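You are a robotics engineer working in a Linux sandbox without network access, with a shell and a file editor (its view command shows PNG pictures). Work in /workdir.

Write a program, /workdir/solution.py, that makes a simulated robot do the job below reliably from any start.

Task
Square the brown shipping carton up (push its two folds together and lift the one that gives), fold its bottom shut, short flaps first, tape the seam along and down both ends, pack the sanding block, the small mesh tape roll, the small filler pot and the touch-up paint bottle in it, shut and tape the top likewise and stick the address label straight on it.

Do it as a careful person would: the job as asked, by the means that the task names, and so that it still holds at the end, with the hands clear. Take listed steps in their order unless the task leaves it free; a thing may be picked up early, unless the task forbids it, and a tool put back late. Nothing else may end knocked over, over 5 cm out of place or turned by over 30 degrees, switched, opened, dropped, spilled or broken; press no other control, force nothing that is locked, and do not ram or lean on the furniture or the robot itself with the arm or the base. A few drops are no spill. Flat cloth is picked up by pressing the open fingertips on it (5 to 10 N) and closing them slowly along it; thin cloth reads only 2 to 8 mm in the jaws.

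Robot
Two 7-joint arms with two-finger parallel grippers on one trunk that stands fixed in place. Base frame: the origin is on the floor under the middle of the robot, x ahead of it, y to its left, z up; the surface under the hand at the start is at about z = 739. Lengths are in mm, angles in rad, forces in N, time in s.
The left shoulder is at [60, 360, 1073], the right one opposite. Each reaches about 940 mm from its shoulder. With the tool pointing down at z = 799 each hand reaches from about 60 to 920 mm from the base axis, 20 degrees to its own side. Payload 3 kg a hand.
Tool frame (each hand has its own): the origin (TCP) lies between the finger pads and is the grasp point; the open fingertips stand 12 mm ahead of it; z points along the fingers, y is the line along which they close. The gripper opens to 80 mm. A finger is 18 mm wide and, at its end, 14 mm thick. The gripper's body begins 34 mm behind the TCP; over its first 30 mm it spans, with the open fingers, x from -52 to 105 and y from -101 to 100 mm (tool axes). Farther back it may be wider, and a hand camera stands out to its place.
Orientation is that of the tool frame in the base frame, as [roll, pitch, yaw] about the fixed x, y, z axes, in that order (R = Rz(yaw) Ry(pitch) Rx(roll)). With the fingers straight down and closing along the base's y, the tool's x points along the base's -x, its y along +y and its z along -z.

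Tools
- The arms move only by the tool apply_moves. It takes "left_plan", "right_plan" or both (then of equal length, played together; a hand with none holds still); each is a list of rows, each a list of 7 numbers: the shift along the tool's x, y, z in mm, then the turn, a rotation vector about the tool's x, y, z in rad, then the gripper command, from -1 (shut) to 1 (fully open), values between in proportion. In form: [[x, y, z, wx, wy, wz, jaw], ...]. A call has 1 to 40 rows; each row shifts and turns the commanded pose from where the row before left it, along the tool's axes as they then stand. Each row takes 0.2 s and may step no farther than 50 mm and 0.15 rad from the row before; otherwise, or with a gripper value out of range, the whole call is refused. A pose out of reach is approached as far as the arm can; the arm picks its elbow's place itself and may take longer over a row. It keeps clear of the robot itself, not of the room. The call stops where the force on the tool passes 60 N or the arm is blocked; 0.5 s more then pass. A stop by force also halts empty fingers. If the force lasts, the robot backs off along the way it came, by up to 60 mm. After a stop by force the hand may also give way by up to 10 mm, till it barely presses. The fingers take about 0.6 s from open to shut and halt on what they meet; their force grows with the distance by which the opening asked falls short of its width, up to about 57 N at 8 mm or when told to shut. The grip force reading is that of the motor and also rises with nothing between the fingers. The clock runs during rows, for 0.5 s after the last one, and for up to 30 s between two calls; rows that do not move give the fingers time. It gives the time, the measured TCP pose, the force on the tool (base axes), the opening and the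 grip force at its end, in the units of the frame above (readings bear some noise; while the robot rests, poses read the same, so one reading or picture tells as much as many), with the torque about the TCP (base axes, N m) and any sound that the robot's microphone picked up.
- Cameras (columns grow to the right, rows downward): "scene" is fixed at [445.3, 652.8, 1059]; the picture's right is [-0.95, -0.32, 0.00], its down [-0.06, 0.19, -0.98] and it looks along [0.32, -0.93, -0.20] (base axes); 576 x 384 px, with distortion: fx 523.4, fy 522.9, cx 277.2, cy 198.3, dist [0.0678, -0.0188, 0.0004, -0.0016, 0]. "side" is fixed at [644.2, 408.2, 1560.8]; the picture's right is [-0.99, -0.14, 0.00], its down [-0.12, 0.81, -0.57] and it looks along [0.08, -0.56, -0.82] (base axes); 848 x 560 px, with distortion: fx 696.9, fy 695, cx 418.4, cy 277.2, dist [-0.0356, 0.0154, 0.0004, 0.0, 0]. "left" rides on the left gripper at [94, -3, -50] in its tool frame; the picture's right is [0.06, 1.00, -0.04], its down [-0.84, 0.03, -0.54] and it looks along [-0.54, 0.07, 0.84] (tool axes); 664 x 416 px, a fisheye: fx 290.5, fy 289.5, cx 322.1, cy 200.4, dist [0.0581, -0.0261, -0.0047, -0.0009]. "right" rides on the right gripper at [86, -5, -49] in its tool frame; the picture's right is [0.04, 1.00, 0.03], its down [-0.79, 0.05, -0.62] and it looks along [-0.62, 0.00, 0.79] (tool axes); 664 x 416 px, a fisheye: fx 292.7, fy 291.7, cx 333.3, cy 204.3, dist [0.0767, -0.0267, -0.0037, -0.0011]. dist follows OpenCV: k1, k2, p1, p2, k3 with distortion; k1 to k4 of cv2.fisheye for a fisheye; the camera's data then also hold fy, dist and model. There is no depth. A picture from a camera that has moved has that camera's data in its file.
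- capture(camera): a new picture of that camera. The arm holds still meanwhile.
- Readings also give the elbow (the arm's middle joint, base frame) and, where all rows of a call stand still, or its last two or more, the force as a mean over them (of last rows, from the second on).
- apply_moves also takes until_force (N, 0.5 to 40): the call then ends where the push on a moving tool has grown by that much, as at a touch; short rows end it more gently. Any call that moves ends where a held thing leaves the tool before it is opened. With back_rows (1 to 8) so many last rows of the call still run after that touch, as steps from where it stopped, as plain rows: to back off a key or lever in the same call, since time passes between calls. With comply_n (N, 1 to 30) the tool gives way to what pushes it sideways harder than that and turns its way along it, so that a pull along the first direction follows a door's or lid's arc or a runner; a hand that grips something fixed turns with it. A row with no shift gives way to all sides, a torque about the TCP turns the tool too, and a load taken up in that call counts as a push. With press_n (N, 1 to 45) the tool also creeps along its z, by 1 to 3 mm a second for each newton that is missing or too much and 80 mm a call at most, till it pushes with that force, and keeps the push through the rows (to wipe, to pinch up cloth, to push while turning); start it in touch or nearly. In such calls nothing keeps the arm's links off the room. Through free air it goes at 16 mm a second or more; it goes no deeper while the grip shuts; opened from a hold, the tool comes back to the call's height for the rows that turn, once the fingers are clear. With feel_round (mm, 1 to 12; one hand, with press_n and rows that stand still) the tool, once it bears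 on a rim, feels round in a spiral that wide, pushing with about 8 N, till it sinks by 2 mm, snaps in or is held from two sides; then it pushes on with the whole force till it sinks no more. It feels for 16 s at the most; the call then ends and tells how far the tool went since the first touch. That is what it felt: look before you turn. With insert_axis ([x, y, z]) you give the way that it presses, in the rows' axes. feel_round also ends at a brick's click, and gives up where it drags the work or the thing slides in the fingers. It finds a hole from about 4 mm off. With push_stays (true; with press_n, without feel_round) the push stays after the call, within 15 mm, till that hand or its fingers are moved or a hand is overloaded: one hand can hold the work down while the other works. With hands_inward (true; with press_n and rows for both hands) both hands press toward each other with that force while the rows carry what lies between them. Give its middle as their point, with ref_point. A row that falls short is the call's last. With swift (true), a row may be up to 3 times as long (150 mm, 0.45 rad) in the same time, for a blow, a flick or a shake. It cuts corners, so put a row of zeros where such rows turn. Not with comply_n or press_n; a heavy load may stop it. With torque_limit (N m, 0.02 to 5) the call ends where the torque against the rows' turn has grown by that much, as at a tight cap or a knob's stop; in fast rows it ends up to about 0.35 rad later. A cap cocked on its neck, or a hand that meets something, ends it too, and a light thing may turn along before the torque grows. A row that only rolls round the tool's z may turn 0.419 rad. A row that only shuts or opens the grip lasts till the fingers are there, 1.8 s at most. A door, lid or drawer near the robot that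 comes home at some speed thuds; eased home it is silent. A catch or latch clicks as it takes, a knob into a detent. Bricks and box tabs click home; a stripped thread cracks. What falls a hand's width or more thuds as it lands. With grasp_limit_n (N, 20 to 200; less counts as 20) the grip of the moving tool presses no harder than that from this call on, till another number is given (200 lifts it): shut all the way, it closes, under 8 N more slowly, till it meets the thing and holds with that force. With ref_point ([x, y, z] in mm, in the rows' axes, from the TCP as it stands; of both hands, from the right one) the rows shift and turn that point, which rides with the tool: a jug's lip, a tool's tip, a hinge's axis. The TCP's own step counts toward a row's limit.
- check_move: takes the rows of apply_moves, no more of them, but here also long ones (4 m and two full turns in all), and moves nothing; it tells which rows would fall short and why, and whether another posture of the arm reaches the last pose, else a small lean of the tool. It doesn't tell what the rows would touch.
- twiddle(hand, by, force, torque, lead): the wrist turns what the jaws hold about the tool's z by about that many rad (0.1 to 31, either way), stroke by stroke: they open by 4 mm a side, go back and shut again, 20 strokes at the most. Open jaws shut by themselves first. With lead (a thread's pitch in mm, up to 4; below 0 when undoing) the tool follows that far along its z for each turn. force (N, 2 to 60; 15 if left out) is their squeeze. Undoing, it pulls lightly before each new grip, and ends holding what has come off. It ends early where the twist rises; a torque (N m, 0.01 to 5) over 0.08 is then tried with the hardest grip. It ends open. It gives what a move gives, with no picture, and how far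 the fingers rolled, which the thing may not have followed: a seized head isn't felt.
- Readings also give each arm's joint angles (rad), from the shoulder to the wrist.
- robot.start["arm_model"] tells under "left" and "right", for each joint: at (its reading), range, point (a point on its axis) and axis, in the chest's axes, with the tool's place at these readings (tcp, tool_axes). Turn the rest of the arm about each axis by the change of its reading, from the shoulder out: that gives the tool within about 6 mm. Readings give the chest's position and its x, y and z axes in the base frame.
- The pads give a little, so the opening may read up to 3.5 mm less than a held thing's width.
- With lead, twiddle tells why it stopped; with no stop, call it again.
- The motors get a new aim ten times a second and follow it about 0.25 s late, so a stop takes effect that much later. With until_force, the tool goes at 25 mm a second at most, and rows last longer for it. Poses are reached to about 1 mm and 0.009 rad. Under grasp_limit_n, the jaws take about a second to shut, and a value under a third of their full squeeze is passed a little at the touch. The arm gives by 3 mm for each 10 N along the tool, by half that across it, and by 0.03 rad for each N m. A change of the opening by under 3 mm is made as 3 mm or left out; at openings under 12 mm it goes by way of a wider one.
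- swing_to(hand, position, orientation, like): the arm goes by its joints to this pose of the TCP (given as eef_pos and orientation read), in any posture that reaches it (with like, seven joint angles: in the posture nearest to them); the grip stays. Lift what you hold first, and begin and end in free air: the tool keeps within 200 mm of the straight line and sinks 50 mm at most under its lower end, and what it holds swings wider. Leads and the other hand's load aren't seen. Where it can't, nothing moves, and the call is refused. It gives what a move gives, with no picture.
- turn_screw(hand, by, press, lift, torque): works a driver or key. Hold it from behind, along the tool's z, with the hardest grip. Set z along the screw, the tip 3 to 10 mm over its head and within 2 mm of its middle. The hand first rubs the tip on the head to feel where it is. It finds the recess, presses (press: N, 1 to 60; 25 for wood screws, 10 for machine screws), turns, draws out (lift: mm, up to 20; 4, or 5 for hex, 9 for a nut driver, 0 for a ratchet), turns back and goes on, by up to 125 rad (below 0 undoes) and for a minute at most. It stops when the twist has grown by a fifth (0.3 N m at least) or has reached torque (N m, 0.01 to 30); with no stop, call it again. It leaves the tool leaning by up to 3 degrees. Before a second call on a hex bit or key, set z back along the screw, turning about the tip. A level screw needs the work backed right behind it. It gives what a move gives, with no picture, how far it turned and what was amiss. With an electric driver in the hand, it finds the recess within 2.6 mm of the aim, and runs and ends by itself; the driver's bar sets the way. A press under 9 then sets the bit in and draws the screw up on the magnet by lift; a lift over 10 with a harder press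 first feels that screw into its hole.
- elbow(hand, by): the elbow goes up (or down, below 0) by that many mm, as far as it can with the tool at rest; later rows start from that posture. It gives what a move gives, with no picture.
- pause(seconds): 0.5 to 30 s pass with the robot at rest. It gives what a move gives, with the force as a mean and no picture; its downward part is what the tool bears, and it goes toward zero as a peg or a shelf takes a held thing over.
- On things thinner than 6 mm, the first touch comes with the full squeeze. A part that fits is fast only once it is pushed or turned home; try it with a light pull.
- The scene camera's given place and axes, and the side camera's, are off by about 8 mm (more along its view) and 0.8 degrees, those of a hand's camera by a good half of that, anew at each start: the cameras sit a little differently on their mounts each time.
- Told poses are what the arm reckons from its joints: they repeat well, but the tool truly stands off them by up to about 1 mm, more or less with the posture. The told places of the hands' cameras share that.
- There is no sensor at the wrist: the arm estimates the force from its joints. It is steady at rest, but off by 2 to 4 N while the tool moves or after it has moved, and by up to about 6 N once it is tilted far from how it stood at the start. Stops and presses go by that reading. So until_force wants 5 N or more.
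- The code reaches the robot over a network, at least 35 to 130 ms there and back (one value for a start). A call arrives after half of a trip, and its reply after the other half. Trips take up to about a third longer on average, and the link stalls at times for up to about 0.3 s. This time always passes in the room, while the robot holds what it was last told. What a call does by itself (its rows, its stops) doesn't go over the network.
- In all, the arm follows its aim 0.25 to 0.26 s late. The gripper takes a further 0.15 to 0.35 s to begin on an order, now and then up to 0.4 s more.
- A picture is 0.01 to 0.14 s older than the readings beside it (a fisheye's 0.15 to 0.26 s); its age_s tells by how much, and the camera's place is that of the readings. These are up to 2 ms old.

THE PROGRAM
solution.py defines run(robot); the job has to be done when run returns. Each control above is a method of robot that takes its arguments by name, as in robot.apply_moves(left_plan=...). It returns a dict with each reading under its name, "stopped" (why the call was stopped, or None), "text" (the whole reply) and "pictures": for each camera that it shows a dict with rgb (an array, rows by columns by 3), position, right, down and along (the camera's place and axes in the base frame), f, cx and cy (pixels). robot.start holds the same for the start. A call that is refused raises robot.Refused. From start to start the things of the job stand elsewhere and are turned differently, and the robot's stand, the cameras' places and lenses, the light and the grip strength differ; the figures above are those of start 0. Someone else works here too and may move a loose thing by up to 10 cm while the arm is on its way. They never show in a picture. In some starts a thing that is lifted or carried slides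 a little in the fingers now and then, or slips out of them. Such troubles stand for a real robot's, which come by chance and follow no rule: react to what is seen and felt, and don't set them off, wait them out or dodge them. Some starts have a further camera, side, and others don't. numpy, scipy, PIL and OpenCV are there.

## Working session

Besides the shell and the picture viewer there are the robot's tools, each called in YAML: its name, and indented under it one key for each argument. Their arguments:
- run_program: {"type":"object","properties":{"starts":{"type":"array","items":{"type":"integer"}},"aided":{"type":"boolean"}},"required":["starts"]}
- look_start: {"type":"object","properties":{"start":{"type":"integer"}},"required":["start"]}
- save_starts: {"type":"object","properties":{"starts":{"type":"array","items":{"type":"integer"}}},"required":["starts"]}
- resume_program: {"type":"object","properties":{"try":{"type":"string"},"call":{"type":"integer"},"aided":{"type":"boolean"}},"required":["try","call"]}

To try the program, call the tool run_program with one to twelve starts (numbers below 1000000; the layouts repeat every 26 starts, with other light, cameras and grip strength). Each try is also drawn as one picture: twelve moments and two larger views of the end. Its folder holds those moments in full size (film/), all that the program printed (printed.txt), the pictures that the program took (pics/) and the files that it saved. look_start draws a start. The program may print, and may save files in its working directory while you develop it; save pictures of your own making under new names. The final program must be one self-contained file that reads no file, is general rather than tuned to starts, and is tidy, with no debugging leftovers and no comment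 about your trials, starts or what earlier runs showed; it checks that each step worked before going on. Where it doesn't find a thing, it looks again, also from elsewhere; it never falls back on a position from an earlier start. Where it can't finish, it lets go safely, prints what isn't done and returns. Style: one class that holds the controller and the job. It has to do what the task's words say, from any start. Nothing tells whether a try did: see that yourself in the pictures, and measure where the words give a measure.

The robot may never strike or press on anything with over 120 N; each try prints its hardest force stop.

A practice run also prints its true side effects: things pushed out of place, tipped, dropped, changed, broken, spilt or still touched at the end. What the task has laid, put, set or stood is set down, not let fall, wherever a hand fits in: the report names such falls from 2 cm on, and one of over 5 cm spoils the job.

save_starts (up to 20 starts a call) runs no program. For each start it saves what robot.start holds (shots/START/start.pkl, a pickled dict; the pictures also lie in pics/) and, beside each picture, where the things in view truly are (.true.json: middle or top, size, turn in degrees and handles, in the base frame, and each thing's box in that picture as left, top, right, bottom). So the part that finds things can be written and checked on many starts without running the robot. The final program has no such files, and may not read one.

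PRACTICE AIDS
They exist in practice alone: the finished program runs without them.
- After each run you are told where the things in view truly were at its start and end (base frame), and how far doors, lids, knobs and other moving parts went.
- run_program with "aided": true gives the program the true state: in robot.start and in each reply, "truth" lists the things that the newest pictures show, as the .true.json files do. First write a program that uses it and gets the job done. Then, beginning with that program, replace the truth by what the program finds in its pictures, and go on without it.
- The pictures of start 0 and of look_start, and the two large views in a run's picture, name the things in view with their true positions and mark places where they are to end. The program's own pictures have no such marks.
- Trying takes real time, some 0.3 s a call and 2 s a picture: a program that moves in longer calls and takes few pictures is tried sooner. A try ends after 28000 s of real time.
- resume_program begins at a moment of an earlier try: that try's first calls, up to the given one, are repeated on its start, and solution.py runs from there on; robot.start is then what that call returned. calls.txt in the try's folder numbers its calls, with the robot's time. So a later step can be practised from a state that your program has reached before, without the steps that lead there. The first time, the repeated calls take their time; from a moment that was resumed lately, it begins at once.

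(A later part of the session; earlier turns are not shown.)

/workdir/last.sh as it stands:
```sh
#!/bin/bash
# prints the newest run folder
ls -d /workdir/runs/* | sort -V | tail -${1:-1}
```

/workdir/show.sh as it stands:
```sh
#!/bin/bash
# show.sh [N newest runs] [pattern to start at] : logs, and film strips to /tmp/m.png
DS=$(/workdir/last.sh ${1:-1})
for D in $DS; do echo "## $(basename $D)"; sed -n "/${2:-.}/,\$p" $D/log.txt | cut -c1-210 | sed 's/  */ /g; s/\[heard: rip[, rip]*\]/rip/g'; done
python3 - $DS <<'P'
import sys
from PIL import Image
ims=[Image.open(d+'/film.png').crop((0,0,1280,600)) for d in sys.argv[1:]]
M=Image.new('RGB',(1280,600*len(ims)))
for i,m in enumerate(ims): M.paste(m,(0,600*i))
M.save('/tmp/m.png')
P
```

```bash
cd /workdir && sed -n 760,1100p dev/job.py; cat dev/wrap.py; cat mk.py; cat brief.sh
```

```text
        else:
            self.locate([], *HANDS)
            self.go([shifted(near(0, 50), 60 * UP - 60 * self.u), near(0, 20)], [shifted(far(0, 20), 50 * UP), far(0, 20)])
            self.go([near(t) for t in range(0, 41, 10)], [far(t) for t in range(0, 41, 10)], speed=80)
            self.go(left=[near(t) for t in range(50, 91, 10)] + [near(90, -2)], speed=80)
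        self.go(right=[far(t) for t in range(40, 91, 10)] + [far(90, -2)], speed=80)
        self.go(left=[shifted(near(90, 10), -8 * self.v), shifted(near(90, 30), -70 * self.v),
                      pose(self.spot(-70, -160, self.rim + 125), self.along(-1, 25, 15)), self.aside(-1)])
        self.locate(['far', 'near'], 'left')

    def fold_long(self):
        """Creases both long flaps down over the short ones; they spring half open again, but keep the short ones in."""
        def folder(side, t, off):
            r, edge = (79, -9) if t < 60 else (61, 9)
            point = self.spot(side * (87 - r * sin(t) + (2 + off) * cos(t)), 0, self.rim + r * cos(t) + (2 + off) * sin(t))
            return pose(point, self.along(side, 35 - 5 * side), (edge, 0, 12))
        self.go(left=[shifted(folder(-1, 0, 60), 40 * UP - 40 * self.v), folder(-1, 0, 30)])
        self.go(left=[folder(-1, t, -3) for t in range(0, 91, 10)] + [folder(-1, 90, -6)], speed=80)
        self.go(right=[shifted(self.aim['right'], 110 * UP), shifted(folder(1, 0, 40), 60 * UP), folder(1, 0, 25)])
        self.go(right=[folder(1, t, -3) for t in range(0, 91, 10)], speed=80)
        check(max(self.give(hand)[2] for hand in HANDS) < 15, "the long flaps don't go down")
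        self.both(lambda s: [folder(s, t, 3) for t in (80, 60, 40, 20)] + [shifted(folder(s, 0, 40), 80 * UP)])

    # ---- taping

    def seal(self):
        self.fetch_gun()
        self.shut()
        self.tape()
        self.return_gun()
        self.inspect_tape()

    def over_gun(self, up, steep=0):
        """The right hand this far above its grip on the lying gun, with the gun's nose turned down by so many degrees."""
        nose, side, _ = rot(UP, self.gun[2]).T
        return pose([*self.gun[:2], self.table + 29 + up] - 70 * nose - 26 * side, rot(side, steep) @ axes(-UP, -nose))

    def gun_pose(self, away, up, steep, right=0):
        """The right hand with the gun's roller there, this far above the rim, and its nose so many degrees down."""
        return pose(self.spot(right, away, self.rim + up), rot(self.u, -steep) @ axes(-self.u, -self.v), self.roller)

    def gun_way(self):
        """How the gun comes off the bench: with its nose down, its weight doesn't twist it in the fingers."""
        lift = [self.over_gun(up, steep) for up, steep in ((5, 0), (26, 7), (70, 20), (170, 30))]
        return lift + [pose(self.spot(310, -20, 270), self.across(0, -30))]

    def gun_seat(self):
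        """How deep in the hand the front and the back of the gun's handle lie."""
        return self.confirm("tape gun's handle", self.look('right'), self.handle_edges, [0, -5, 0, -5], [6, 10, 8, 14], .33)[1::2]

    def fetch_gun(self):
        self.go(right=[pose(self.spot(220, -100, 330), self.across(25)), shifted(self.over_gun(180), self.elsewhere)], jaw={'right': 80})
        self.find_gun(self.look('right'))
        self.go(right=[self.over_gun(120), self.over_gun(70)])
        self.gun = self.confirm('tape gun', self.look('right'), self.gun_edges, self.gun, [6, 6, 3], .3)
        self.go(right=self.over_gun(48), jaw={'right': 40}, wait=2)
        check(not self.go(right=self.over_gun(0), until_force=10), "something is in the way of the tape gun's handle")
        self.go(jaw={'right': 0}, wait=3, grasp_limit_n=200)
        check(15 < self.gap('right') < 28, "the fingers missed the tape gun's handle")
        self.roller, self.seat = ROLLER, self.gun_seat()
        self.go(right=self.gun_way() + [self.gun_pose(120, 280 - self.rim, 45, 220)], speed=120, turn=.45)

    def return_gun(self):
        self.go(right=self.gun_way()[:0:-1], speed=130, turn=.5)
        self.roller = None
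        self.go(right=[self.over_gun(5), self.over_gun(0)], speed=40)
        self.go(jaw={'right': 40}, wait=3)
        self.go(right=self.over_gun(250))

    def shut(self):
        """Presses both long flaps down with the left fingers, which close as the flaps' edges come together."""
        def presser(up):
            return pose(self.spot(0, 10, self.rim + up), rot(UP, -35) @ self.across(0, 22), (9, 0, 12))
        self.go(left=self.aside(-1), jaw={'left': 80})
        self.locate(FLAPS, 'left')
        self.go(left=[pose(self.spot(-170, -60, self.rim + 150), self.across(-25)), presser(110), presser(70)])
        for up, jaw in ((50, 80), (42, 69), (34, 58), (23, 48), (-6, 42)):
            self.go(left=presser(up), jaw={'left': jaw}, speed=30)
        check(self.give('left')[2] < 14, "the flaps don't shut")
        check(abs(self.gun_seat() - self.seat).max() < 5, 'the tape gun has moved in the fingers')
        self.locate(FLAPS, 'right')

    def roll_on(self, way, inward, speed):
        """Runs the gun's roller along the way, and again more firmly if no tape is heard to come off the roll."""
        for deeper in (0, 4, 8):
            if deeper:
                self.go(right=[shifted(T, -22 * inward) for T in way[::-1]], speed=80)
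            self.heard = []
            self.go(right=[shifted(T, deeper * inward) for T in way], speed=speed)
            if 'rip' in self.heard:
                return
        check(False, "the tape doesn't stick")

    def tape(self):
        """Tapes up the far end, along the seam and down the near end, and tilts the gun's blade through the tape."""
        def steady(up):
            return pose(self.spot(-60, 0, self.rim + up), self.along(-1, 25), (9, 0, 12))
        gun = self.gun_pose
        self.go(right=[gun(130, 70, 50, 150), gun(156, 10, 68, 40), gun(150, -46, 84)])
        self.roll_on([gun(123, -46, 84), gun(123, -5, 84)], -self.v, 20)
        self.roll_on([gun(124, 4, 84), gun(121, 8, 84), gun(110, 9.5, 83), gun(80, 9.5, 80)], -UP, 30)
        self.roller = self.roller - [self.give('right')[2] - 4, 0, 0]
        self.go(left=[shifted(self.aim['left'], 30 * UP), shifted(steady(30), -60 * self.u)])
        self.go(right=[gun(75, 10, 79), gun(30, 10, 70), gun(-70, 9, 42)], jaw={'left': 80}, speed=70)
        self.go(left=steady(20))
        self.go(left=steady(-6), speed=60)
        corner = [gun(-124 - 11 * sin(t), 1 + 8 * cos(t), 38 - t / 3) for t in (0, 30, 60, 90)]
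        self.go(right=corner + [gun(-132, -5, 7), gun(-128, -10, 7)], speed=50)
        self.roll_on([gun(-128, -10, 7), gun(-128, -41, 7)], self.v, 40)
        for steep in range(49, 62, 3):
            if 'snap' not in self.heard:
                self.go(right=[gun(-127, -41, t) for t in range(14 if steep == 49 else steep, steep + 1, 7)], speed=120)
        self.go(right=shifted(self.aim['right'], -33 * self.v), speed=80)
        self.go([steady(30), shifted(steady(120), -150 * self.u)], [gun(-150, 40, 55, 100), gun(0, 100, 20, 250)])
        self.go(left=self.aside(-1))
        check('snap' in self.heard, "the tape wasn't cut")

    def inspect_tape(self):
        """Looks for the tape down the near end, along the seam and down the far end."""
        lookout = pose(self.spot(70, 150, self.rim + 100), rot(self.u, 20) @ rot(UP, 60) @ self.along(1))
        self.go(right=[pose(self.spot(220, 0, self.rim + 130), self.along(1)), lookout], jaw={'right': 80})
        near, far = self.locate(FLAPS, *HANDS)[-2:]
        self.go(right=pose(self.spot(200, 0, self.rim + 150), self.along(1)))
        tints = [self.tape_tint(view, end, -down) for view, end in ((near, -124), (far, 124)) for down in (14, 30)]
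        tints += [max(self.tape_tint(view, away, 2) for view in (near, far)) for away in range(-110, 111, 20)]
        check(min(tints) > .08, 'some of the tape is missing')

    def tape_tint(self, view, away, up):
        """How much less blue than the card beside it the tape's track shows at this place."""
        strips = [self.spot(np.arange(right, right + 20, 2)[:, None], away, self.rim + up) for right in (-60, -10, 40)]
        left, track, right = sample(view.tone, pixels(view, strips))[..., 2].mean(1)
        return (left + right) / 2 - track

    # ---- packing

    def clearance(self, T, jaw, things):
        """How far the hand at this pose keeps from these upright things."""
        parts = [(x, s * (jaw / 2 + y), z) for x in (-10, 0, 10) for s in (-1, 1) for y, z in ((0, 12), (14, 12), (21, -6), (26, -20))]
        parts += [(s * x, y, z) for s in (-1, 1) for y in range(-100, 101, 20) for x, z in ((21, -34), (32, -55), (32, -100))]
        parts += [(x, y, z) for x in (-52, 75, 108) for y in (-16, 16) for z in (-43, -85)]
        points = np.array(parts) @ T[:3, :3].T + T[:3, 3]
        least = 99
        for thing in things:
            radius = thing.width / 2 * (thing.width == thing.length)
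            beside = outside(points - thing.place, thing.yaw, [thing.width / 2 - radius, thing.length / 2 - radius]) - radius
            least = min(least, np.maximum(beside, (points - thing.place)[:, 2]).min())
        return least

    def stretch(self, T):
        """The distance from shoulder to wrist that this pose takes of the left arm, which has 719 mm."""
        x, y, z = (T[:3, 3] - self.shoulder['left']) @ T[:3, :3]
        return np.hypot(np.hypot(x, y) - 88, z - 210)

    def plan_grip(self, name):
        """The most upright grip on this good that is within reach and clear of its neighbours, and the hand's lean in it."""
        thing = self.goods[name]
        others = [g for g in self.goods.values() if g is not thing] + [Thing(place=self.spot(0, 0, 190), width=248, length=178, yaw=self.yaw)]
        turns = np.arange(-100, 151, 10) if thing.width == thing.length else (thing.yaw - self.yaw) % 180 - np.array([0, 180])
        choices = sorted((abs(tilt) + .5 * abs(lean - 6) + .05 * abs(turn - 45), turn, lean, tilt)
                         for turn in turns if -110 < turn < 160 for lean in range(-12, 25, 6) for tilt in range(-18, 19, 6))
        best = np.inf, None, None
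        for cost, turn, lean, tilt in choices:
            grip = pose(thing.place - (3 if name == 'roll' else 7) * UP, rot(UP, turn) @ self.along(-1, lean, tilt))
            cost += 5 * max(0, self.stretch(grip) - 708)
            if cost < best[0]:
                cost += 5 * max(0, 10 - self.clearance(grip, thing.width + 14, others))
                best = min(best, (cost, grip, lean), key=lambda choice: choice[0])
        return best[1:]

    def pick(self, name):
        """Takes a good off the tray; gives how far it hangs below the grip, and the hand's lean that holds it upright."""
        views = []
        for turn in (45, -45):
            self.go(left=self.lookout(self.tray[0] - 70 * cos(turn), self.tray[1] - 70 * sin(turn), 270, turn), jaw={'left': 80})
            views += self.look('left')
        self.find_goods(views)
        thing, (grip, lean) = self.goods[name], self.plan_grip(name)
        above = shifted(grip, (self.table + 270 - grip[2, 3]) * UP - 20 * unit((grip[:3, 3] - self.shoulder['left']) * [1, 1, 0]))
        self.go(left=[above, shifted(grip, 50 * UP)])
        numbers = self.confirm(name, self.look('left'), partial(self.good_edges, name), thing.numbers, [6, 6, 4, 2, 2, 2], .5)
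        grip = shifted(grip, [*(numbers - thing.numbers)[:2], 0])
        self.go(left=shifted(grip, 35 * UP), jaw={'left': min(thing.width + 14, 80)}, wait=1)
        check(not self.go(left=grip, until_force=8), f'something is in the way beside the {name}')
        self.go(jaw={'left': 0}, wait=2, grasp_limit_n=20)
        check(thing.width / 2 < self.gap('left') < thing.width + 9, f'the fingers missed the {name}')
        self.go(left=shifted(grip, 70 * UP), speed=100)
        self.locate([], 'right')
        self.go(left=[above, pose(self.spot(-100, 0, 280), self.across())])
        check(self.gap('left') > thing.width / 2, f'the {name} slipped out of the fingers')
        return grip[2, 3] - self.table - 6, lean

    def stow(self, name, side, away, tilt):
        """Sets a good down in the carton, the hand's camera toward that side; the block goes on top of the pot."""
        def inside(up, share=1):
            return pose(self.spot(-side * (27 + 1.1 * lean * share), away * share, up), self.along(side, lean * share, tilt * share))
        if name in self.packed:
            return
        hang, lean = self.pick(name)
        lean = np.clip(lean, 6, 6 if name == 'block' else 9)
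        low = hang + 4 + (self.packed['pot'].height if name == 'block' else -.5 * min(tilt, 0))
        while tilt < -10 and self.stretch(inside(low)) > 710:
            tilt, away = tilt + 1, away + 1
        self.go(left=inside(260, 0), speed=150)
        self.packed[name] = self.goods.pop(name)
        self.go(left=[inside(135, 0), inside(115), inside(low + 22)], speed=120)
        self.go(left=inside(min(low - 6, 50)), speed=15, until_force=6)
        self.go(jaw={'left': 80 if name == 'bottle' else self.packed[name].width + 8}, wait=2)
        self.go(left=[inside(115), inside(135, 0), inside(270, 0)], speed=150)
        self.go(left=pose(self.spot(-100, 0, 290), self.across()))

    def pack(self):
        self.ready()
        self.locate([], *HANDS)
        for berth in (('roll', -1, -34, -20), ('bottle', -1, 21, 7), ('pot', 1, -3, 0), ('block', 1, -3, 0)):
            self.insist(self.stow, *berth)

    # ---- labelling

    def label(self):
        self.ready()
        self.locate(FLAPS, *HANDS)
        self.take_label()
        self.lay_label()
        wanted = [*self.spot(44, 2, 0)[:2], self.yaw]
        off = self.confirm('label', self.look('right'), partial(self.label_edges, self.rim + 2), wanted, [25, 25, 12], .9) - wanted
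        print(f'The label sits {np.hypot(*off[:2]):.0f} mm from the middle of the flap, turned by {abs(off[2]):.1f} degrees.')

    def take_label(self):
        """Pinches the end that overhangs the feeder; first slides the carton away if the hand has no room for that."""
        def taker(back, up):
            return pose(middle - (32 + back) * way + up * UP, axes(way - UP, np.cross(way, UP)), (0, 0, 12))
        views = []
        for y in (-260, -420):
            self.go(right=self.lookout(750, y, 270, 0, -17))
            views += self.look('right')
        x, y, yaw = self.find_label(views)
        self.go(right=self.lookout(x - 70 * cos(yaw), y - 70 * sin(yaw), FEEDER + 100, yaw, -17))
        x, y, yaw = self.find_label(self.look('right'))
        middle, way = np.array([x, y, self.table + FEEDER]), rot(UP, yaw)[:, 0]
        for shift in range(0, 161, 10):
            right, away = -shift, -min(shift / 2, (self.centre - self.edge) @ self.inward - 65)
            if self.clearance(taker(22, 0), 30, [Thing(place=self.spot(right, away, self.rim + 2), width=248, length=178, yaw=self.yaw)]) > 8:
                break
        if shift:
            self.slide(right, away, self.rim - 1)
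            self.ready()
            self.locate(FLAPS, *HANDS)
        self.go(right=[taker(40, 170), taker(24, 25)], jaw={'right': 30})
        self.confirm('label', self.look('right'), partial(self.label_edges, FEEDER), [x, y, yaw], [5, 5, 3], .8)
        self.go(right=[taker(24, -3), taker(0, -3), taker(-2, 14)], speed=60)
        self.go(jaw={'right': 0}, wait=3)
        self.go(right=[taker(5, 35), taker(25, 150)], speed=100)

    def lay_label(self):
        """Lays the label on the right flap, far end first, lets go while the left hand holds that end, and presses it on."""
        def layer(away, up):
            return pose(self.spot(44, away + 8, self.rim + up), self.along(1, 0, 40), (0, 0, 12))

        def presser(away, up):
            return pose(self.spot(44, away + 8, self.rim + up), self.across(), (0, 0, 12))

        def holder(up):
            return pose(self.spot(19, 46, self.rim + up), rot(UP, -28) @ self.along(-1, 25), (9, 0, 12))
        self.go(right=layer(-3, 130))
        self.go(shifted(holder(60), -110 * self.u), layer(-3, 90), jaw={'left': 0})
        self.go(right=[layer(-4, 82), layer(-27, 52), layer(-37, 24)], speed=40)
        self.go(left=[holder(35), holder(-4)], speed=80)
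        self.go(jaw={'right': 14}, wait=3)
        self.go(right=[layer(-54, 34), layer(-74, 40), layer(-90, 70)], speed=40)
        self.go(left=[holder(30), shifted(holder(90), -130 * self.u), self.aside(-1)])
        self.go(right=[layer(-74, 80), presser(34, 40)], jaw={'right': 30})
        self.go(right=[presser(away, up) for away in (34, -4, -42) for up in (14, -2, -2, 14)], speed=60)
        self.go(right=presser(-50, 110), jaw={'left': 80, 'right': 80})


def run(robot):
    Packer(robot).work()

# ======== dev wrapper
import pickle, base64, sys, traceback
_log = open('log.txt', 'w')
np.set_printoptions(precision=1, suppress=True, linewidth=200)
def log(*a):
    print(*a, file=_log, flush=True)
def ints(x): return ','.join('%d' % round(float(a)) for a in x)

KNOWN = ('C', 'carton leaflet', 'label feeder', 'sanding', 'small', 'touch-up', 'address label', 'red tape gun')
class Dev(Packer):
    def __init__(self, robot):
        super().__init__(robot)
        self.n, self.T, self.said = 0, {}, ''
        if STATE: self.__dict__.update(pickle.loads(base64.b64decode(STATE)))
        self.take(robot.start)

    def take(self, r):
        for t in r.get('truth') or []:
            t['n'] = self.n
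            self.T[t['name'].replace('brown shipping carton', 'C')] = t

    def call(self, name, **a):
        r = super().call(name, **a)
        self.n += 1
        if name == 'check_move':
            if 'every row' not in r['text']: log('  ODD short', ' '.join('%s:%d' % (f.name, f.lineno) for f in traceback.extract_stack()[-6:-4]), r['text'][:130].replace('hand would fall short', '').replace('\n', ' '))
            return r
        self.take(r)
        if name == 'swing_to': self.line('swing', r['stopped'])
        for s in r['text'].split('\n'):
            if s.strip() and not s.startswith(('left', 'right', 'chest', 'time_s', 'scene', 'side', 'stops so far', 'picture', 'taken', 'stopped in', 'hardest')): self.said += ' [' + s[:130] + ']'
        return r

    def F(self): return np.array([self.u, self.v, UP]) if hasattr(self, 'u') else np.eye(3)

    def true(self):
        s = []; T = {k: t for k, t in self.T.items() if t['n'] == self.n}
        if not hasattr(self, 'u'): return ''
        for a, b in (('C', 'C back wall'), ('C left wall', 'C right wall')):
            if a in T and b in T:
                s.append('c=' + ints(self.F() @ ((np.array(T[a]['centre']) + T[b]['centre']) / 2 - self.centre))); break
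        else:
            if 'C' in T: s.append('w=' + ints(self.F() @ (np.array(T['C']['centre']) - self.centre)))
        if 'C' in T: s.append('y%d' % ((T['C']['yaw'] - self.yaw + 45) % 90 - 45) + (' tilt%d' % T['C']['tilt']) * (T['C']['tilt'] != 90))
        for k in ('C left wall', 'C right wall', 'C back wall'):
            if k in T: s.append('th%d' % round(180 - T[k]['now'] if 'back' in k else T[k]['now'])); break
        for e in ('bottom', 'top'):
            now = np.array([self.T[k]['now'] if k in self.T else 0 for k in ('C %s %s flap' % (w, e) for w in ('left', 'right', 'front', 'back'))])
            if abs(now - self.__dict__.setdefault('was', {}).get(e, 0)).max() > 2.5: s.append(e[0] + ':' + ints(now)); self.was[e] = now
        if 'red tape gun' in T and self.roller is not None:
            H = self.at('right'); s.append('gun ' + ints(H[:3, :3].T @ (T['red tape gun']['centre'] - H[:3, 3])))
            s.append('roller ' + ints(self.F() @ (H[:3, 3] + H[:3, :3] @ self.roller - self.centre)))
        for k in ('small filler pot', 'touch-up paint bottle', 'small mesh tape roll', 'sanding block', 'address label', 'touch-up goods board'):
            if k in T:
                now = (ints(self.F() @ (np.array(T[k]['centre']) - self.centre)), T[k]['tilt']); was = self.__dict__.setdefault('was', {}).get(k)
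                if was is not None and np.linalg.norm(np.subtract(was, T[k]['centre'])) > 1.5: s.append('%s %s t%d' % (k.split()[-1], *now) + ' y%d' % (T[k]['yaw'] - self.yaw + 90) * ('label' in k))
                self.was[k] = T[k]['centre']
        return ' '.join(s) if T else ''

    def line(self, tag, stopped, extra=''):
        F = self.F()
        extra += ''.join(' grip%s %d/%d' % (h[0], self.gap(h), self.now[h + '_finger_force']) for h in HANDS if self.now[h + '_finger_force'] > 8 and self.gap(h) > 2 and tag[:4] in ('pick', 'fetc', 'stee'))
        log(self.n, tag, 'L', ints(F @ self.force('left')), 'R', ints(F @ self.force('right')), '|', self.true(), extra, (stopped or '')[15:75], self.said); self.said = ''

    def go(self, left=None, right=None, **k):
        try:
            s = super().go(left, right, **k)
        except RuntimeError:
            self.line('STOP %s:%d' % (sys._getframe(1).f_code.co_name, sys._getframe(1).f_lineno), self.now['stopped']); raise
        extra = ''
        for h, p in zip(HANDS, (left, right)):
            if p is not None:
                p = p[-1] if isinstance(p, list) else p
                far, ang = apart(self.at(h), p)
                if (far > 12 or ang > .07) and 'until_force' not in k: extra += ' MISS %s %s %.2f q %s' % (h, ints(self.F() @ (self.at(h) - p)[:3, 3]), ang, np.array(self.now[h + '_joint angles']))
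        if extra: extra += '\n      ' + ' '.join(x for x in self.now['text'].split('\n') if not x.startswith(('left_', 'right_', 'chest', 'time_s')))[:330]
        f = sys._getframe(1)
        while f.f_code.co_name in ('both', '<lambda>', 'move'): f = f.f_back
        self.line('%s:%d' % (f.f_code.co_name, f.f_lineno), self.now['stopped'], extra)
        return s

    def look(self, *hands):
        V = super().look(*hands)
        f = sys._getframe(1)
        while f.f_code.co_name in ('locate', 'gun_seat'): f = f.f_back
        for h, v in zip(hands, V):
            pickle.dump(dict(v.picture, hand=h, tag=f.f_code.co_name, step=self.step, tool=self.at(h), gap=self.gap(h), T=self.T, n=self.n, state={k: self.__dict__.get(k) for k in ('centre', 'yaw', 'table', 'site', 'rim', 'mount')}), open('look_%03d_%s_%s.pkl' % (self.n, self.step, h), 'wb'))
        return V

    def truly(self, name):
        k = {'flat carton': 'C', 'tape gun': 'red tape gun', 'label': 'address label', 'tray': 'touch-up goods board', 'block': 'sanding block', 'roll': 'small mesh tape roll', 'pot': 'small filler pot', 'bottle': 'touch-up paint bottle'}.get(name)
        if k not in self.T: return None
        t = self.T[k]
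        return np.r_[(t['centre'] + rot(UP, t['yaw']) @ {'flat carton': [85, 0, 0], 'tape gun': [37, 9, 0]}.get(name, [0, 0, 0]))[:2], t['yaw'] + 90 * (name in ('flat carton', 'label'))]

    def told(self, how, name, job):
        n = None
        try:
            n = job(); return n
        finally:
            t = self.truly(name); d = FITS[-1][0].copy() if t is None else FITS[-1][0][:3] - t; d[2] = (d[2] + 90) % 180 - 90
            d[2] *= name not in ('roll', 'pot', 'bottle')
            odd = n is None or t is not None and (np.hypot(*d[:2]) > (12 if name == 'tray' else 4.5) or abs(d[2]) > 2)
            log('  ODD' if odd else '  see', how, name, d, 'q%.2f' % FITS[-1][1], 's%.2f' % SWEEPS[-1][1] if how == 'find' else '')

    def find(self, name, *a): return self.told('find', name, lambda: Packer.find(self, name, *a))
    def confirm(self, name, *a): return self.told('confirm', name, lambda: Packer.confirm(self, name, *a))

    def locate(self, *a):
        try:
            return super().locate(*a)
        finally:
            t = self.true(); m = re.match(r'c=(-?\d+),(-?\d+)', t)
            log('  ODD carton' if FITS[-1][1] < .45 or m and np.hypot(int(m[1]), int(m[2])) > 4.5 else '  see carton', sys._getframe(1).f_code.co_name, a[1:], t[:24], 'q%.2f' % FITS[-1][1])

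    def touch(self, hand, T):
        level = super().touch(hand, T)
        log('  see touch %s %.1f' % (hand, level), 'err %.1f' % (self.table + level - self.T['C']['foot_top_z'][0] - .5) if 'C' in self.T else '')
        return level

    def tape_tint(self, view, away, up):
        x = super().tape_tint(view, away, up)
        if up == -30:
            t = [Packer.tape_tint(self, view, away, -d) for d in (14, 30, 48)]
            log('  ODD leg' if min(t) < .2 else '  leg', away, '%.2f %.2f %.2f' % tuple(t))
        return x

    def let_go(self):
        log('LET GO', str(sys.exc_info()[1])[:200])
        self.setbacks = getattr(self, 'setbacks', 0) + 1
        if self.setbacks > 3: raise KeyError('too many setbacks')
        super().let_go()
#EXTRA

FITS, SWEEPS, _fit, _sweep = [], [], fit, sweep
def fit(*a): FITS.append(_fit(*a)); return FITS[-1]
def sweep(*a): SWEEPS.append(_sweep(*a)); return SWEEPS[-1]

def run(robot):
    d = Dev(robot)
    for s in STEPS:
        log('==', s, 't=%d' % d.now['time_s'])
        d.step = s; step = getattr(d, s.rstrip('2'))
        try:
            d.insist(step) if s.rstrip('2') in ('take_folds', 'seal', 'label') else step()
        except RuntimeError as e:
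            log('TROUBLE', e); print('TROUBLE', s, e); break
        except Exception:
            log('\n'.join(x[:160] for x in traceback.format_exc().split('\n') if '^^' not in x and '~~' not in x and 'robot_link' not in x)[-700:]); print('CRASH', s); break
        pickle.dump({k: v for k, v in d.__dict__.items() if k not in ('robot', 'now')}, open('after_%s.pkl' % s, 'wb'))
#!/usr/bin/env python3
"""mk.py RUN|- FIRST LAST [extra steps]: builds solution.py for steps FIRST..LAST, resuming from RUN's state before FIRST"""
import sys, re, glob, pickle, base64, os
job = open('/workdir/dev/job.py').read(); wrap = open('/workdir/dev/wrap.py').read()
steps = 'take_folds square brace steer stand fold seal turn_over pack fold2 seal2 label'.split()
run, first, last = sys.argv[1:4]
if first.startswith('+'): i = steps.index(first[1:]) + 1
else: i = steps.index(first)
todo = (steps[i:steps.index(last) + 1] if last in steps else [last]) + sys.argv[4:]
todo = os.environ.get('PRE', '').split() + todo
state = ''
if run != '-':
    d = glob.glob('/workdir/runs/%03d_%s' % (int(run.split(':')[0]), 'start' + run.split(':')[1] if ':' in run else '*'))[0]
    raw = open(glob.glob(d + '/**/after_%s.pkl' % os.environ.get('AFTER', steps[i - 1]), recursive=True)[0], 'rb').read()
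    state = base64.b64encode(raw).decode()
    print('resume', os.path.basename(d), 'call', pickle.loads(raw)['n'])
extra = open('/workdir/dev/extra.py').read() if os.path.exists('/workdir/dev/extra.py') else ''
open('/workdir/solution.py', 'w').write(job + wrap.replace('#EXTRA', extra) + '\nSTEPS = %r\nSTATE = %r\n' % (todo, state))
compile(open('/workdir/solution.py').read(), 's', 'exec')
#!/bin/bash
# brief.sh N : short report of the newest N runs
for D in $(/workdir/last.sh ${1:-1}); do echo "## $(basename $D) $(grep '^==' $D/log.txt | tail -1)"; cat $D/printed.txt | cut -c1-200; grep -E "ODD|STOP|LET GO|TROUBLE|Error|thud|out of reach|would meet" $D/log.txt | cut -c1-${2:-200} | sed 's/  */ /g'; done; /workdir/show.sh ${1:-1} NOTHING >/dev/null
```

```bash
cd /workdir; ls runs | tail -12
```

```text
070_start33
071_start12
071_start31
071_start33
072_start52
072_start54
072_start55
072_start56
072_start58
072_start60
072_start61
072_start62
```

```bash
cd /workdir && for s in 54 60; do echo "#### $s"; sed -n '/^== label/,$p' runs/072_start$s/log.txt | cut -c1-230 | head -70; done
```

```text
#### 54
== label t=605
493 ready:569 L -2,0,1 R 1,0,0 | c=-1,-1,52 y0 th88   
494 swing L -2,-1,0 R 0,0,0 | c=-1,-1,52 y0 th88   
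495 swing L 0,-2,-1 R 1,0,-1 | c=-1,-1,52 y0 th88   
  see carton label ('left', 'right') c=0,-1,52 y0 th88 q0.90
500 take_label:993 L -1,-2,0 R 1,1,-1 | c=0,-1,52 y0 th88   
504 take_label:993 L -1,-1,0 R 0,0,0 | c=0,-1,52 y0 th88   
  see find label [-0.3  0.7  0.9] q1.78 s0.43
508 take_label:996 L -2,-2,1 R 0,1,-1 | c=0,-1,52 y0 th88   
  see find label [-0.   0.4  0.2] q1.39 s0.27
512 take_label:1007 L -1,-3,0 R -1,0,0 | c=0,-1,52 y0 th88   
  see confirm label [-0.7  0.8  0.9] q1.39 
516 take_label:1009 L 0,-3,1 R 1,1,0 | c=0,-1,52 y0 th88 label 178,286,83 t0 y-5   
518 take_label:1010 L 0,-3,1 R 0,-1,0 | c=0,-1,52 y0 th88 label 178,290,89 t2 y-5   
520 take_label:1011 L -1,-3,1 R 1,2,-1 | c=0,-1,52 y0 th88 label 173,248,195 t55 y-5   
522 lay_label:1023 L 0,-2,1 R 0,0,-1 | c=0,-1,52 y0 th88 label 45,20,199 t62 y0   
524 lay_label:1024 L -2,0,0 R 1,1,0 | c=0,-1,52 y0 th88 label 44,22,161 t59 y0   
526 lay_label:1025 L -2,0,1 R 0,2,0 | c=0,-1,52 y0 th88 label 45,8,124 t11 y0   
  ODD short label:982 lay_label:1026 left : row 7, 8 (row 7: the arm is stretched; short by 7.0 mm and 0.0 rad; no clear posture reaches the last 
  ODD short label:982 lay_label:1026 left : row 1 (row 1: the arm is stretched; short by 18.0 mm and 0.0 rad; no clear posture reaches the last po
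  ODD short label:982 lay_label:1026 left : row 1 (row 1: the arm is stretched; short by 18.0 mm and 0.0 rad; no clear posture reaches the last po
  ODD short label:982 lay_label:1026 left : row 1 (row 1: the arm is stretched; short by 25.0 mm and 0.0 rad; no clear posture reaches the last po
  ODD short label:982 lay_label:1026 left : row 1 (row 1: the arm is stretched; short by 30.0 mm and 0.0 rad; no clear posture reaches the last po
  ODD short label:982 lay_label:1026 left : row 1 (row 1: the arm is stretched; short by 26.0 mm and 0.0 rad; no clear posture reaches the last po
  ODD short label:982 lay_label:1026 left : row 1 (row 1: the arm is stretched; short by 24.0 mm and 0.0 rad; no clear posture reaches the last po
  ODD short label:982 lay_label:1026 left : row 1 (row 1: the arm is stretched; short by 21.0 mm and 0.0 rad; no clear posture reaches the last po
  ODD short label:982 lay_label:1026 left : row 1 (row 1: the arm is stretched; short by 19.0 mm and 0.0 rad; no clear posture reaches the last po
544 lay_label:1026 L -1,-2,1 R 0,2,0 | c=1,-1,52 y0 th88  MISS left -8,-6,16 0.00 q [ 0.4  1.4  0.6  0.5 -0.1  1.4 -1.7]
      left hand out of reach, approached as far as the arm can: row 1 (row 1: the arm is stretched; short by 19.0 mm and 0.0 rad) left joints allow a turn about the tool's z of: [1.92, -3.84]  
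546 lay_label:1027 L -1,-2,1 R 0,2,0 | c=1,-1,52 y0 th88 label 44,5,121 t14 y0   
548 lay_label:1028 L -1,-2,1 R 0,1,-2 | c=7,-66,52 y-20 th88 pot -24,-56,29 t0 bottle 47,-59,37 t6 roll 19,-130,31 t0 block -26,-57,72 t11 label 57,-57,140 t58 y-20   
  ODD short label:982 lay_label:1029 left : row 1 (row 1: the arm is stretched; short by 19.0 mm and 0.0 rad; another posture of the arm reaches t
552 lay_label:1029 L 0,-1,1 R 1,1,0 | c=7,-66,52 y-20 th88   
554 lay_label:1030 L 0,-1,0 R 0,0,0 | c=7,-66,52 y-20 th88 label 49,-81,105 t2 y-20   
556 lay_label:1031 L 0,-1,-1 R -1,0,-2 | c=7,-65,52 y-20 th88   
558 lay_label:1032 L -1,-1,0 R 1,0,-2 | c=7,-65,52 y-20 th88   
  ODD confirm label [81.5  6.4 12.2] q0.19 
LET GO the label is not where it was
562 let_go:277 L -1,-1,0 R 1,0,-2 | c=7,-65,52 y-20 th88   
564 let_go:278 L -1,-1,0 R 1,0,-2 | c=7,-65,52 y-20 th88   
566 let_go:277 L -1,-1,0 R 1,0,-2 | c=7,-65,52 y-20 th88   
568 let_go:278 L 1,0,1 R 1,0,-2 | c=7,-65,52 y-20 th88   
570 ready:569 L 1,-1,1 R -1,-1,0 | c=7,-65,52 y-20 th88   
575 locate:536 L 0,1,0 R -1,1,-2 | c=7,-65,52 y-20 th88   
580 locate:536 L 0,-2,1 R 0,0,0 | c=7,-65,52 y-20 th88   
  ODD carton label ('left', 'right') c=7,-65,52 y-20 th88 q0.13
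LET GO the carton doesn't show as it should stand
585 let_go:277 L 0,-3,1 R 0,1,0 | c=7,-65,52 y-20 th88   
587 let_go:278 L 0,-3,1 R 0,1,-1 | c=7,-65,52 y-20 th88   
589 let_go:277 L 0,-3,1 R 0,1,-1 | c=7,-65,52 y-20 th88   
591 let_go:278 L -1,0,-1 R 0,1,-1 | c=7,-65,52 y-20 th88   
593 ready:569 L 0,0,0 R -1,0,0 | c=7,-65,52 y-20 th88   
598 locate:536 L -1,-1,0 R 1,0,0 | c=7,-65,52 y-20 th88   
603 locate:536 L -1,-2,0 R 0,0,0 | c=7,-65,52 y-20 th88   
  ODD carton label ('left', 'right') c=7,-65,52 y-20 th88 q0.13
LET GO the carton doesn't show as it should stand
608 let_go:277 L -1,-2,0 R 0,-1,0 | c=7,-65,52 y-20 th88   
610 let_go:278 L -1,-2,0 R 0,0,0 | c=7,-65,52 y-20 th88   
612 let_go:277 L -2,-3,0 R 0,0,0 | c=7,-65,52 y-20 th88   
614 let_go:278 L 0,-2,0 R 0,0,0 | c=7,-65,52 y-20 th88   
616 ready:569 L 0,-1,2 R 1,-1,-1 | c=7,-65,52 y-20 th88   
621 locate:536 L 0,0,1 R 0,0,-2 | c=7,-65,52 y-20 th88   
626 locate:536 L -1,-2,0 R -1,0,-1 | c=7,-65,52 y-20 th88   
  ODD carton label ('left', 'right') c=7,-65,52 y-20 th88 q0.15
LET GO the carton doesn't show as it should stand
 in locate
    return super().locate(*a)
  File "solution.py", line 544, in locate
    check(False, "the carton doesn't show as it should stand")
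  File "solution.py", line 40, in check
#### 60
== label t=675
553 ready:569 L 1,1,1 R 1,-1,0 | c=-1,1,52 y0 th88   
554 swing L 0,1,1 R 1,-1,0 | c=-1,1,52 y0 th88   
555 swing L 0,1,1 R 0,-2,-3 | c=-1,1,52 y0 th88   
  see carton label ('left', 'right') c=-1,1,52 y0 th88 q0.89
560 take_label:993 L 0,1,-1 R 1,-1,-2 | c=-1,1,52 y0 th88   
564 take_label:993 L 1,-1,0 R 0,-2,-1 | c=-1,1,52 y0 th88   
  see find label [-3.1 -1.2 -0.1] q1.46 s0.40
568 take_label:996 L 0,0,0 R 0,-1,-1 | c=-1,1,52 y0 th88   
  see find label [-2.6 -1.2  0.4] q1.47 s0.28
572 take_label:1007 L 1,0,2 R 0,-2,0 | c=-1,1,52 y0 th88   
  see confirm label [-0.9 -2.2  0.7] q1.21 
576 take_label:1009 L 1,0,2 R 0,-1,-3 | c=-1,1,52 y0 th88 label 102,262,82 t0 y14   
578 take_label:1010 L 1,0,2 R 0,-2,-2 | c=-1,1,52 y0 th88 label 102,266,88 t0 y14   
580 take_label:1011 L 0,0,2 R -1,-1,-1 | c=-1,1,52 y0 th88 label 112,224,193 t54 y14   
582 lay_label:1023 L -1,1,0 R 0,1,-1 | c=-1,1,52 y0 th88 label 44,23,198 t62 y0   
584 lay_label:1024 L 1,1,0 R 1,-1,0 | c=-1,1,52 y0 th88 label 43,25,159 t59 y0   
586 lay_label:1025 L -1,1,1 R 1,-1,0 | c=-1,1,52 y0 th88 label 43,9,123 t11 y0   
  ODD short label:982 lay_label:1026 left : row 8 (row 8: the arm is stretched; short by 8.0 mm and 0.0 rad; no clear posture reaches the last pos
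  ODD short label:982 lay_label:1026 left : row 1 (row 1: the arm is stretched; short by 14.0 mm and 0.0 rad; no clear posture reaches the last po
  ODD short label:982 lay_label:1026 left : row 2 (row 2: the arm is stretched; short by 13.0 mm and 0.0 rad; no clear posture reaches the last po
  ODD short label:982 lay_label:1026 left : row 1 (row 1: the arm is stretched; short by 7.0 mm and 0.0 rad; no clear posture reaches the last pos
594 lay_label:1026 L 0,2,1 R 1,-1,0 | c=-1,1,52 y0 th88   
596 lay_label:1027 L 0,2,1 R 1,-2,0 | c=-1,1,52 y0 th88 label 43,7,121 t15 y0   
598 lay_label:1028 L 0,1,0 R 0,-1,-2 | c=1,-2,52 y0 th88 pot -36,-4,28 t0 bottle 33,21,38 t7 roll 33,-62,30 t0 block -35,-5,73 t13 label 42,-5,104 t0 y-4   
600 lay_label:1029 L -1,0,1 R 0,-1,-2 | c=1,-2,52 y0 th88   
602 lay_label:1030 L -1,-1,2 R 1,-2,-1 | c=1,-2,52 y0 th88   
604 lay_label:1031 L 1,1,0 R 1,-2,-2 | c=1,-2,52 y0 th88   
606 lay_label:1032 L 1,1,0 R 0,-1,0 | c=1,-2,52 y0 th88   
  see confirm label [-1.6  0.4  0.4] q1.35 
```

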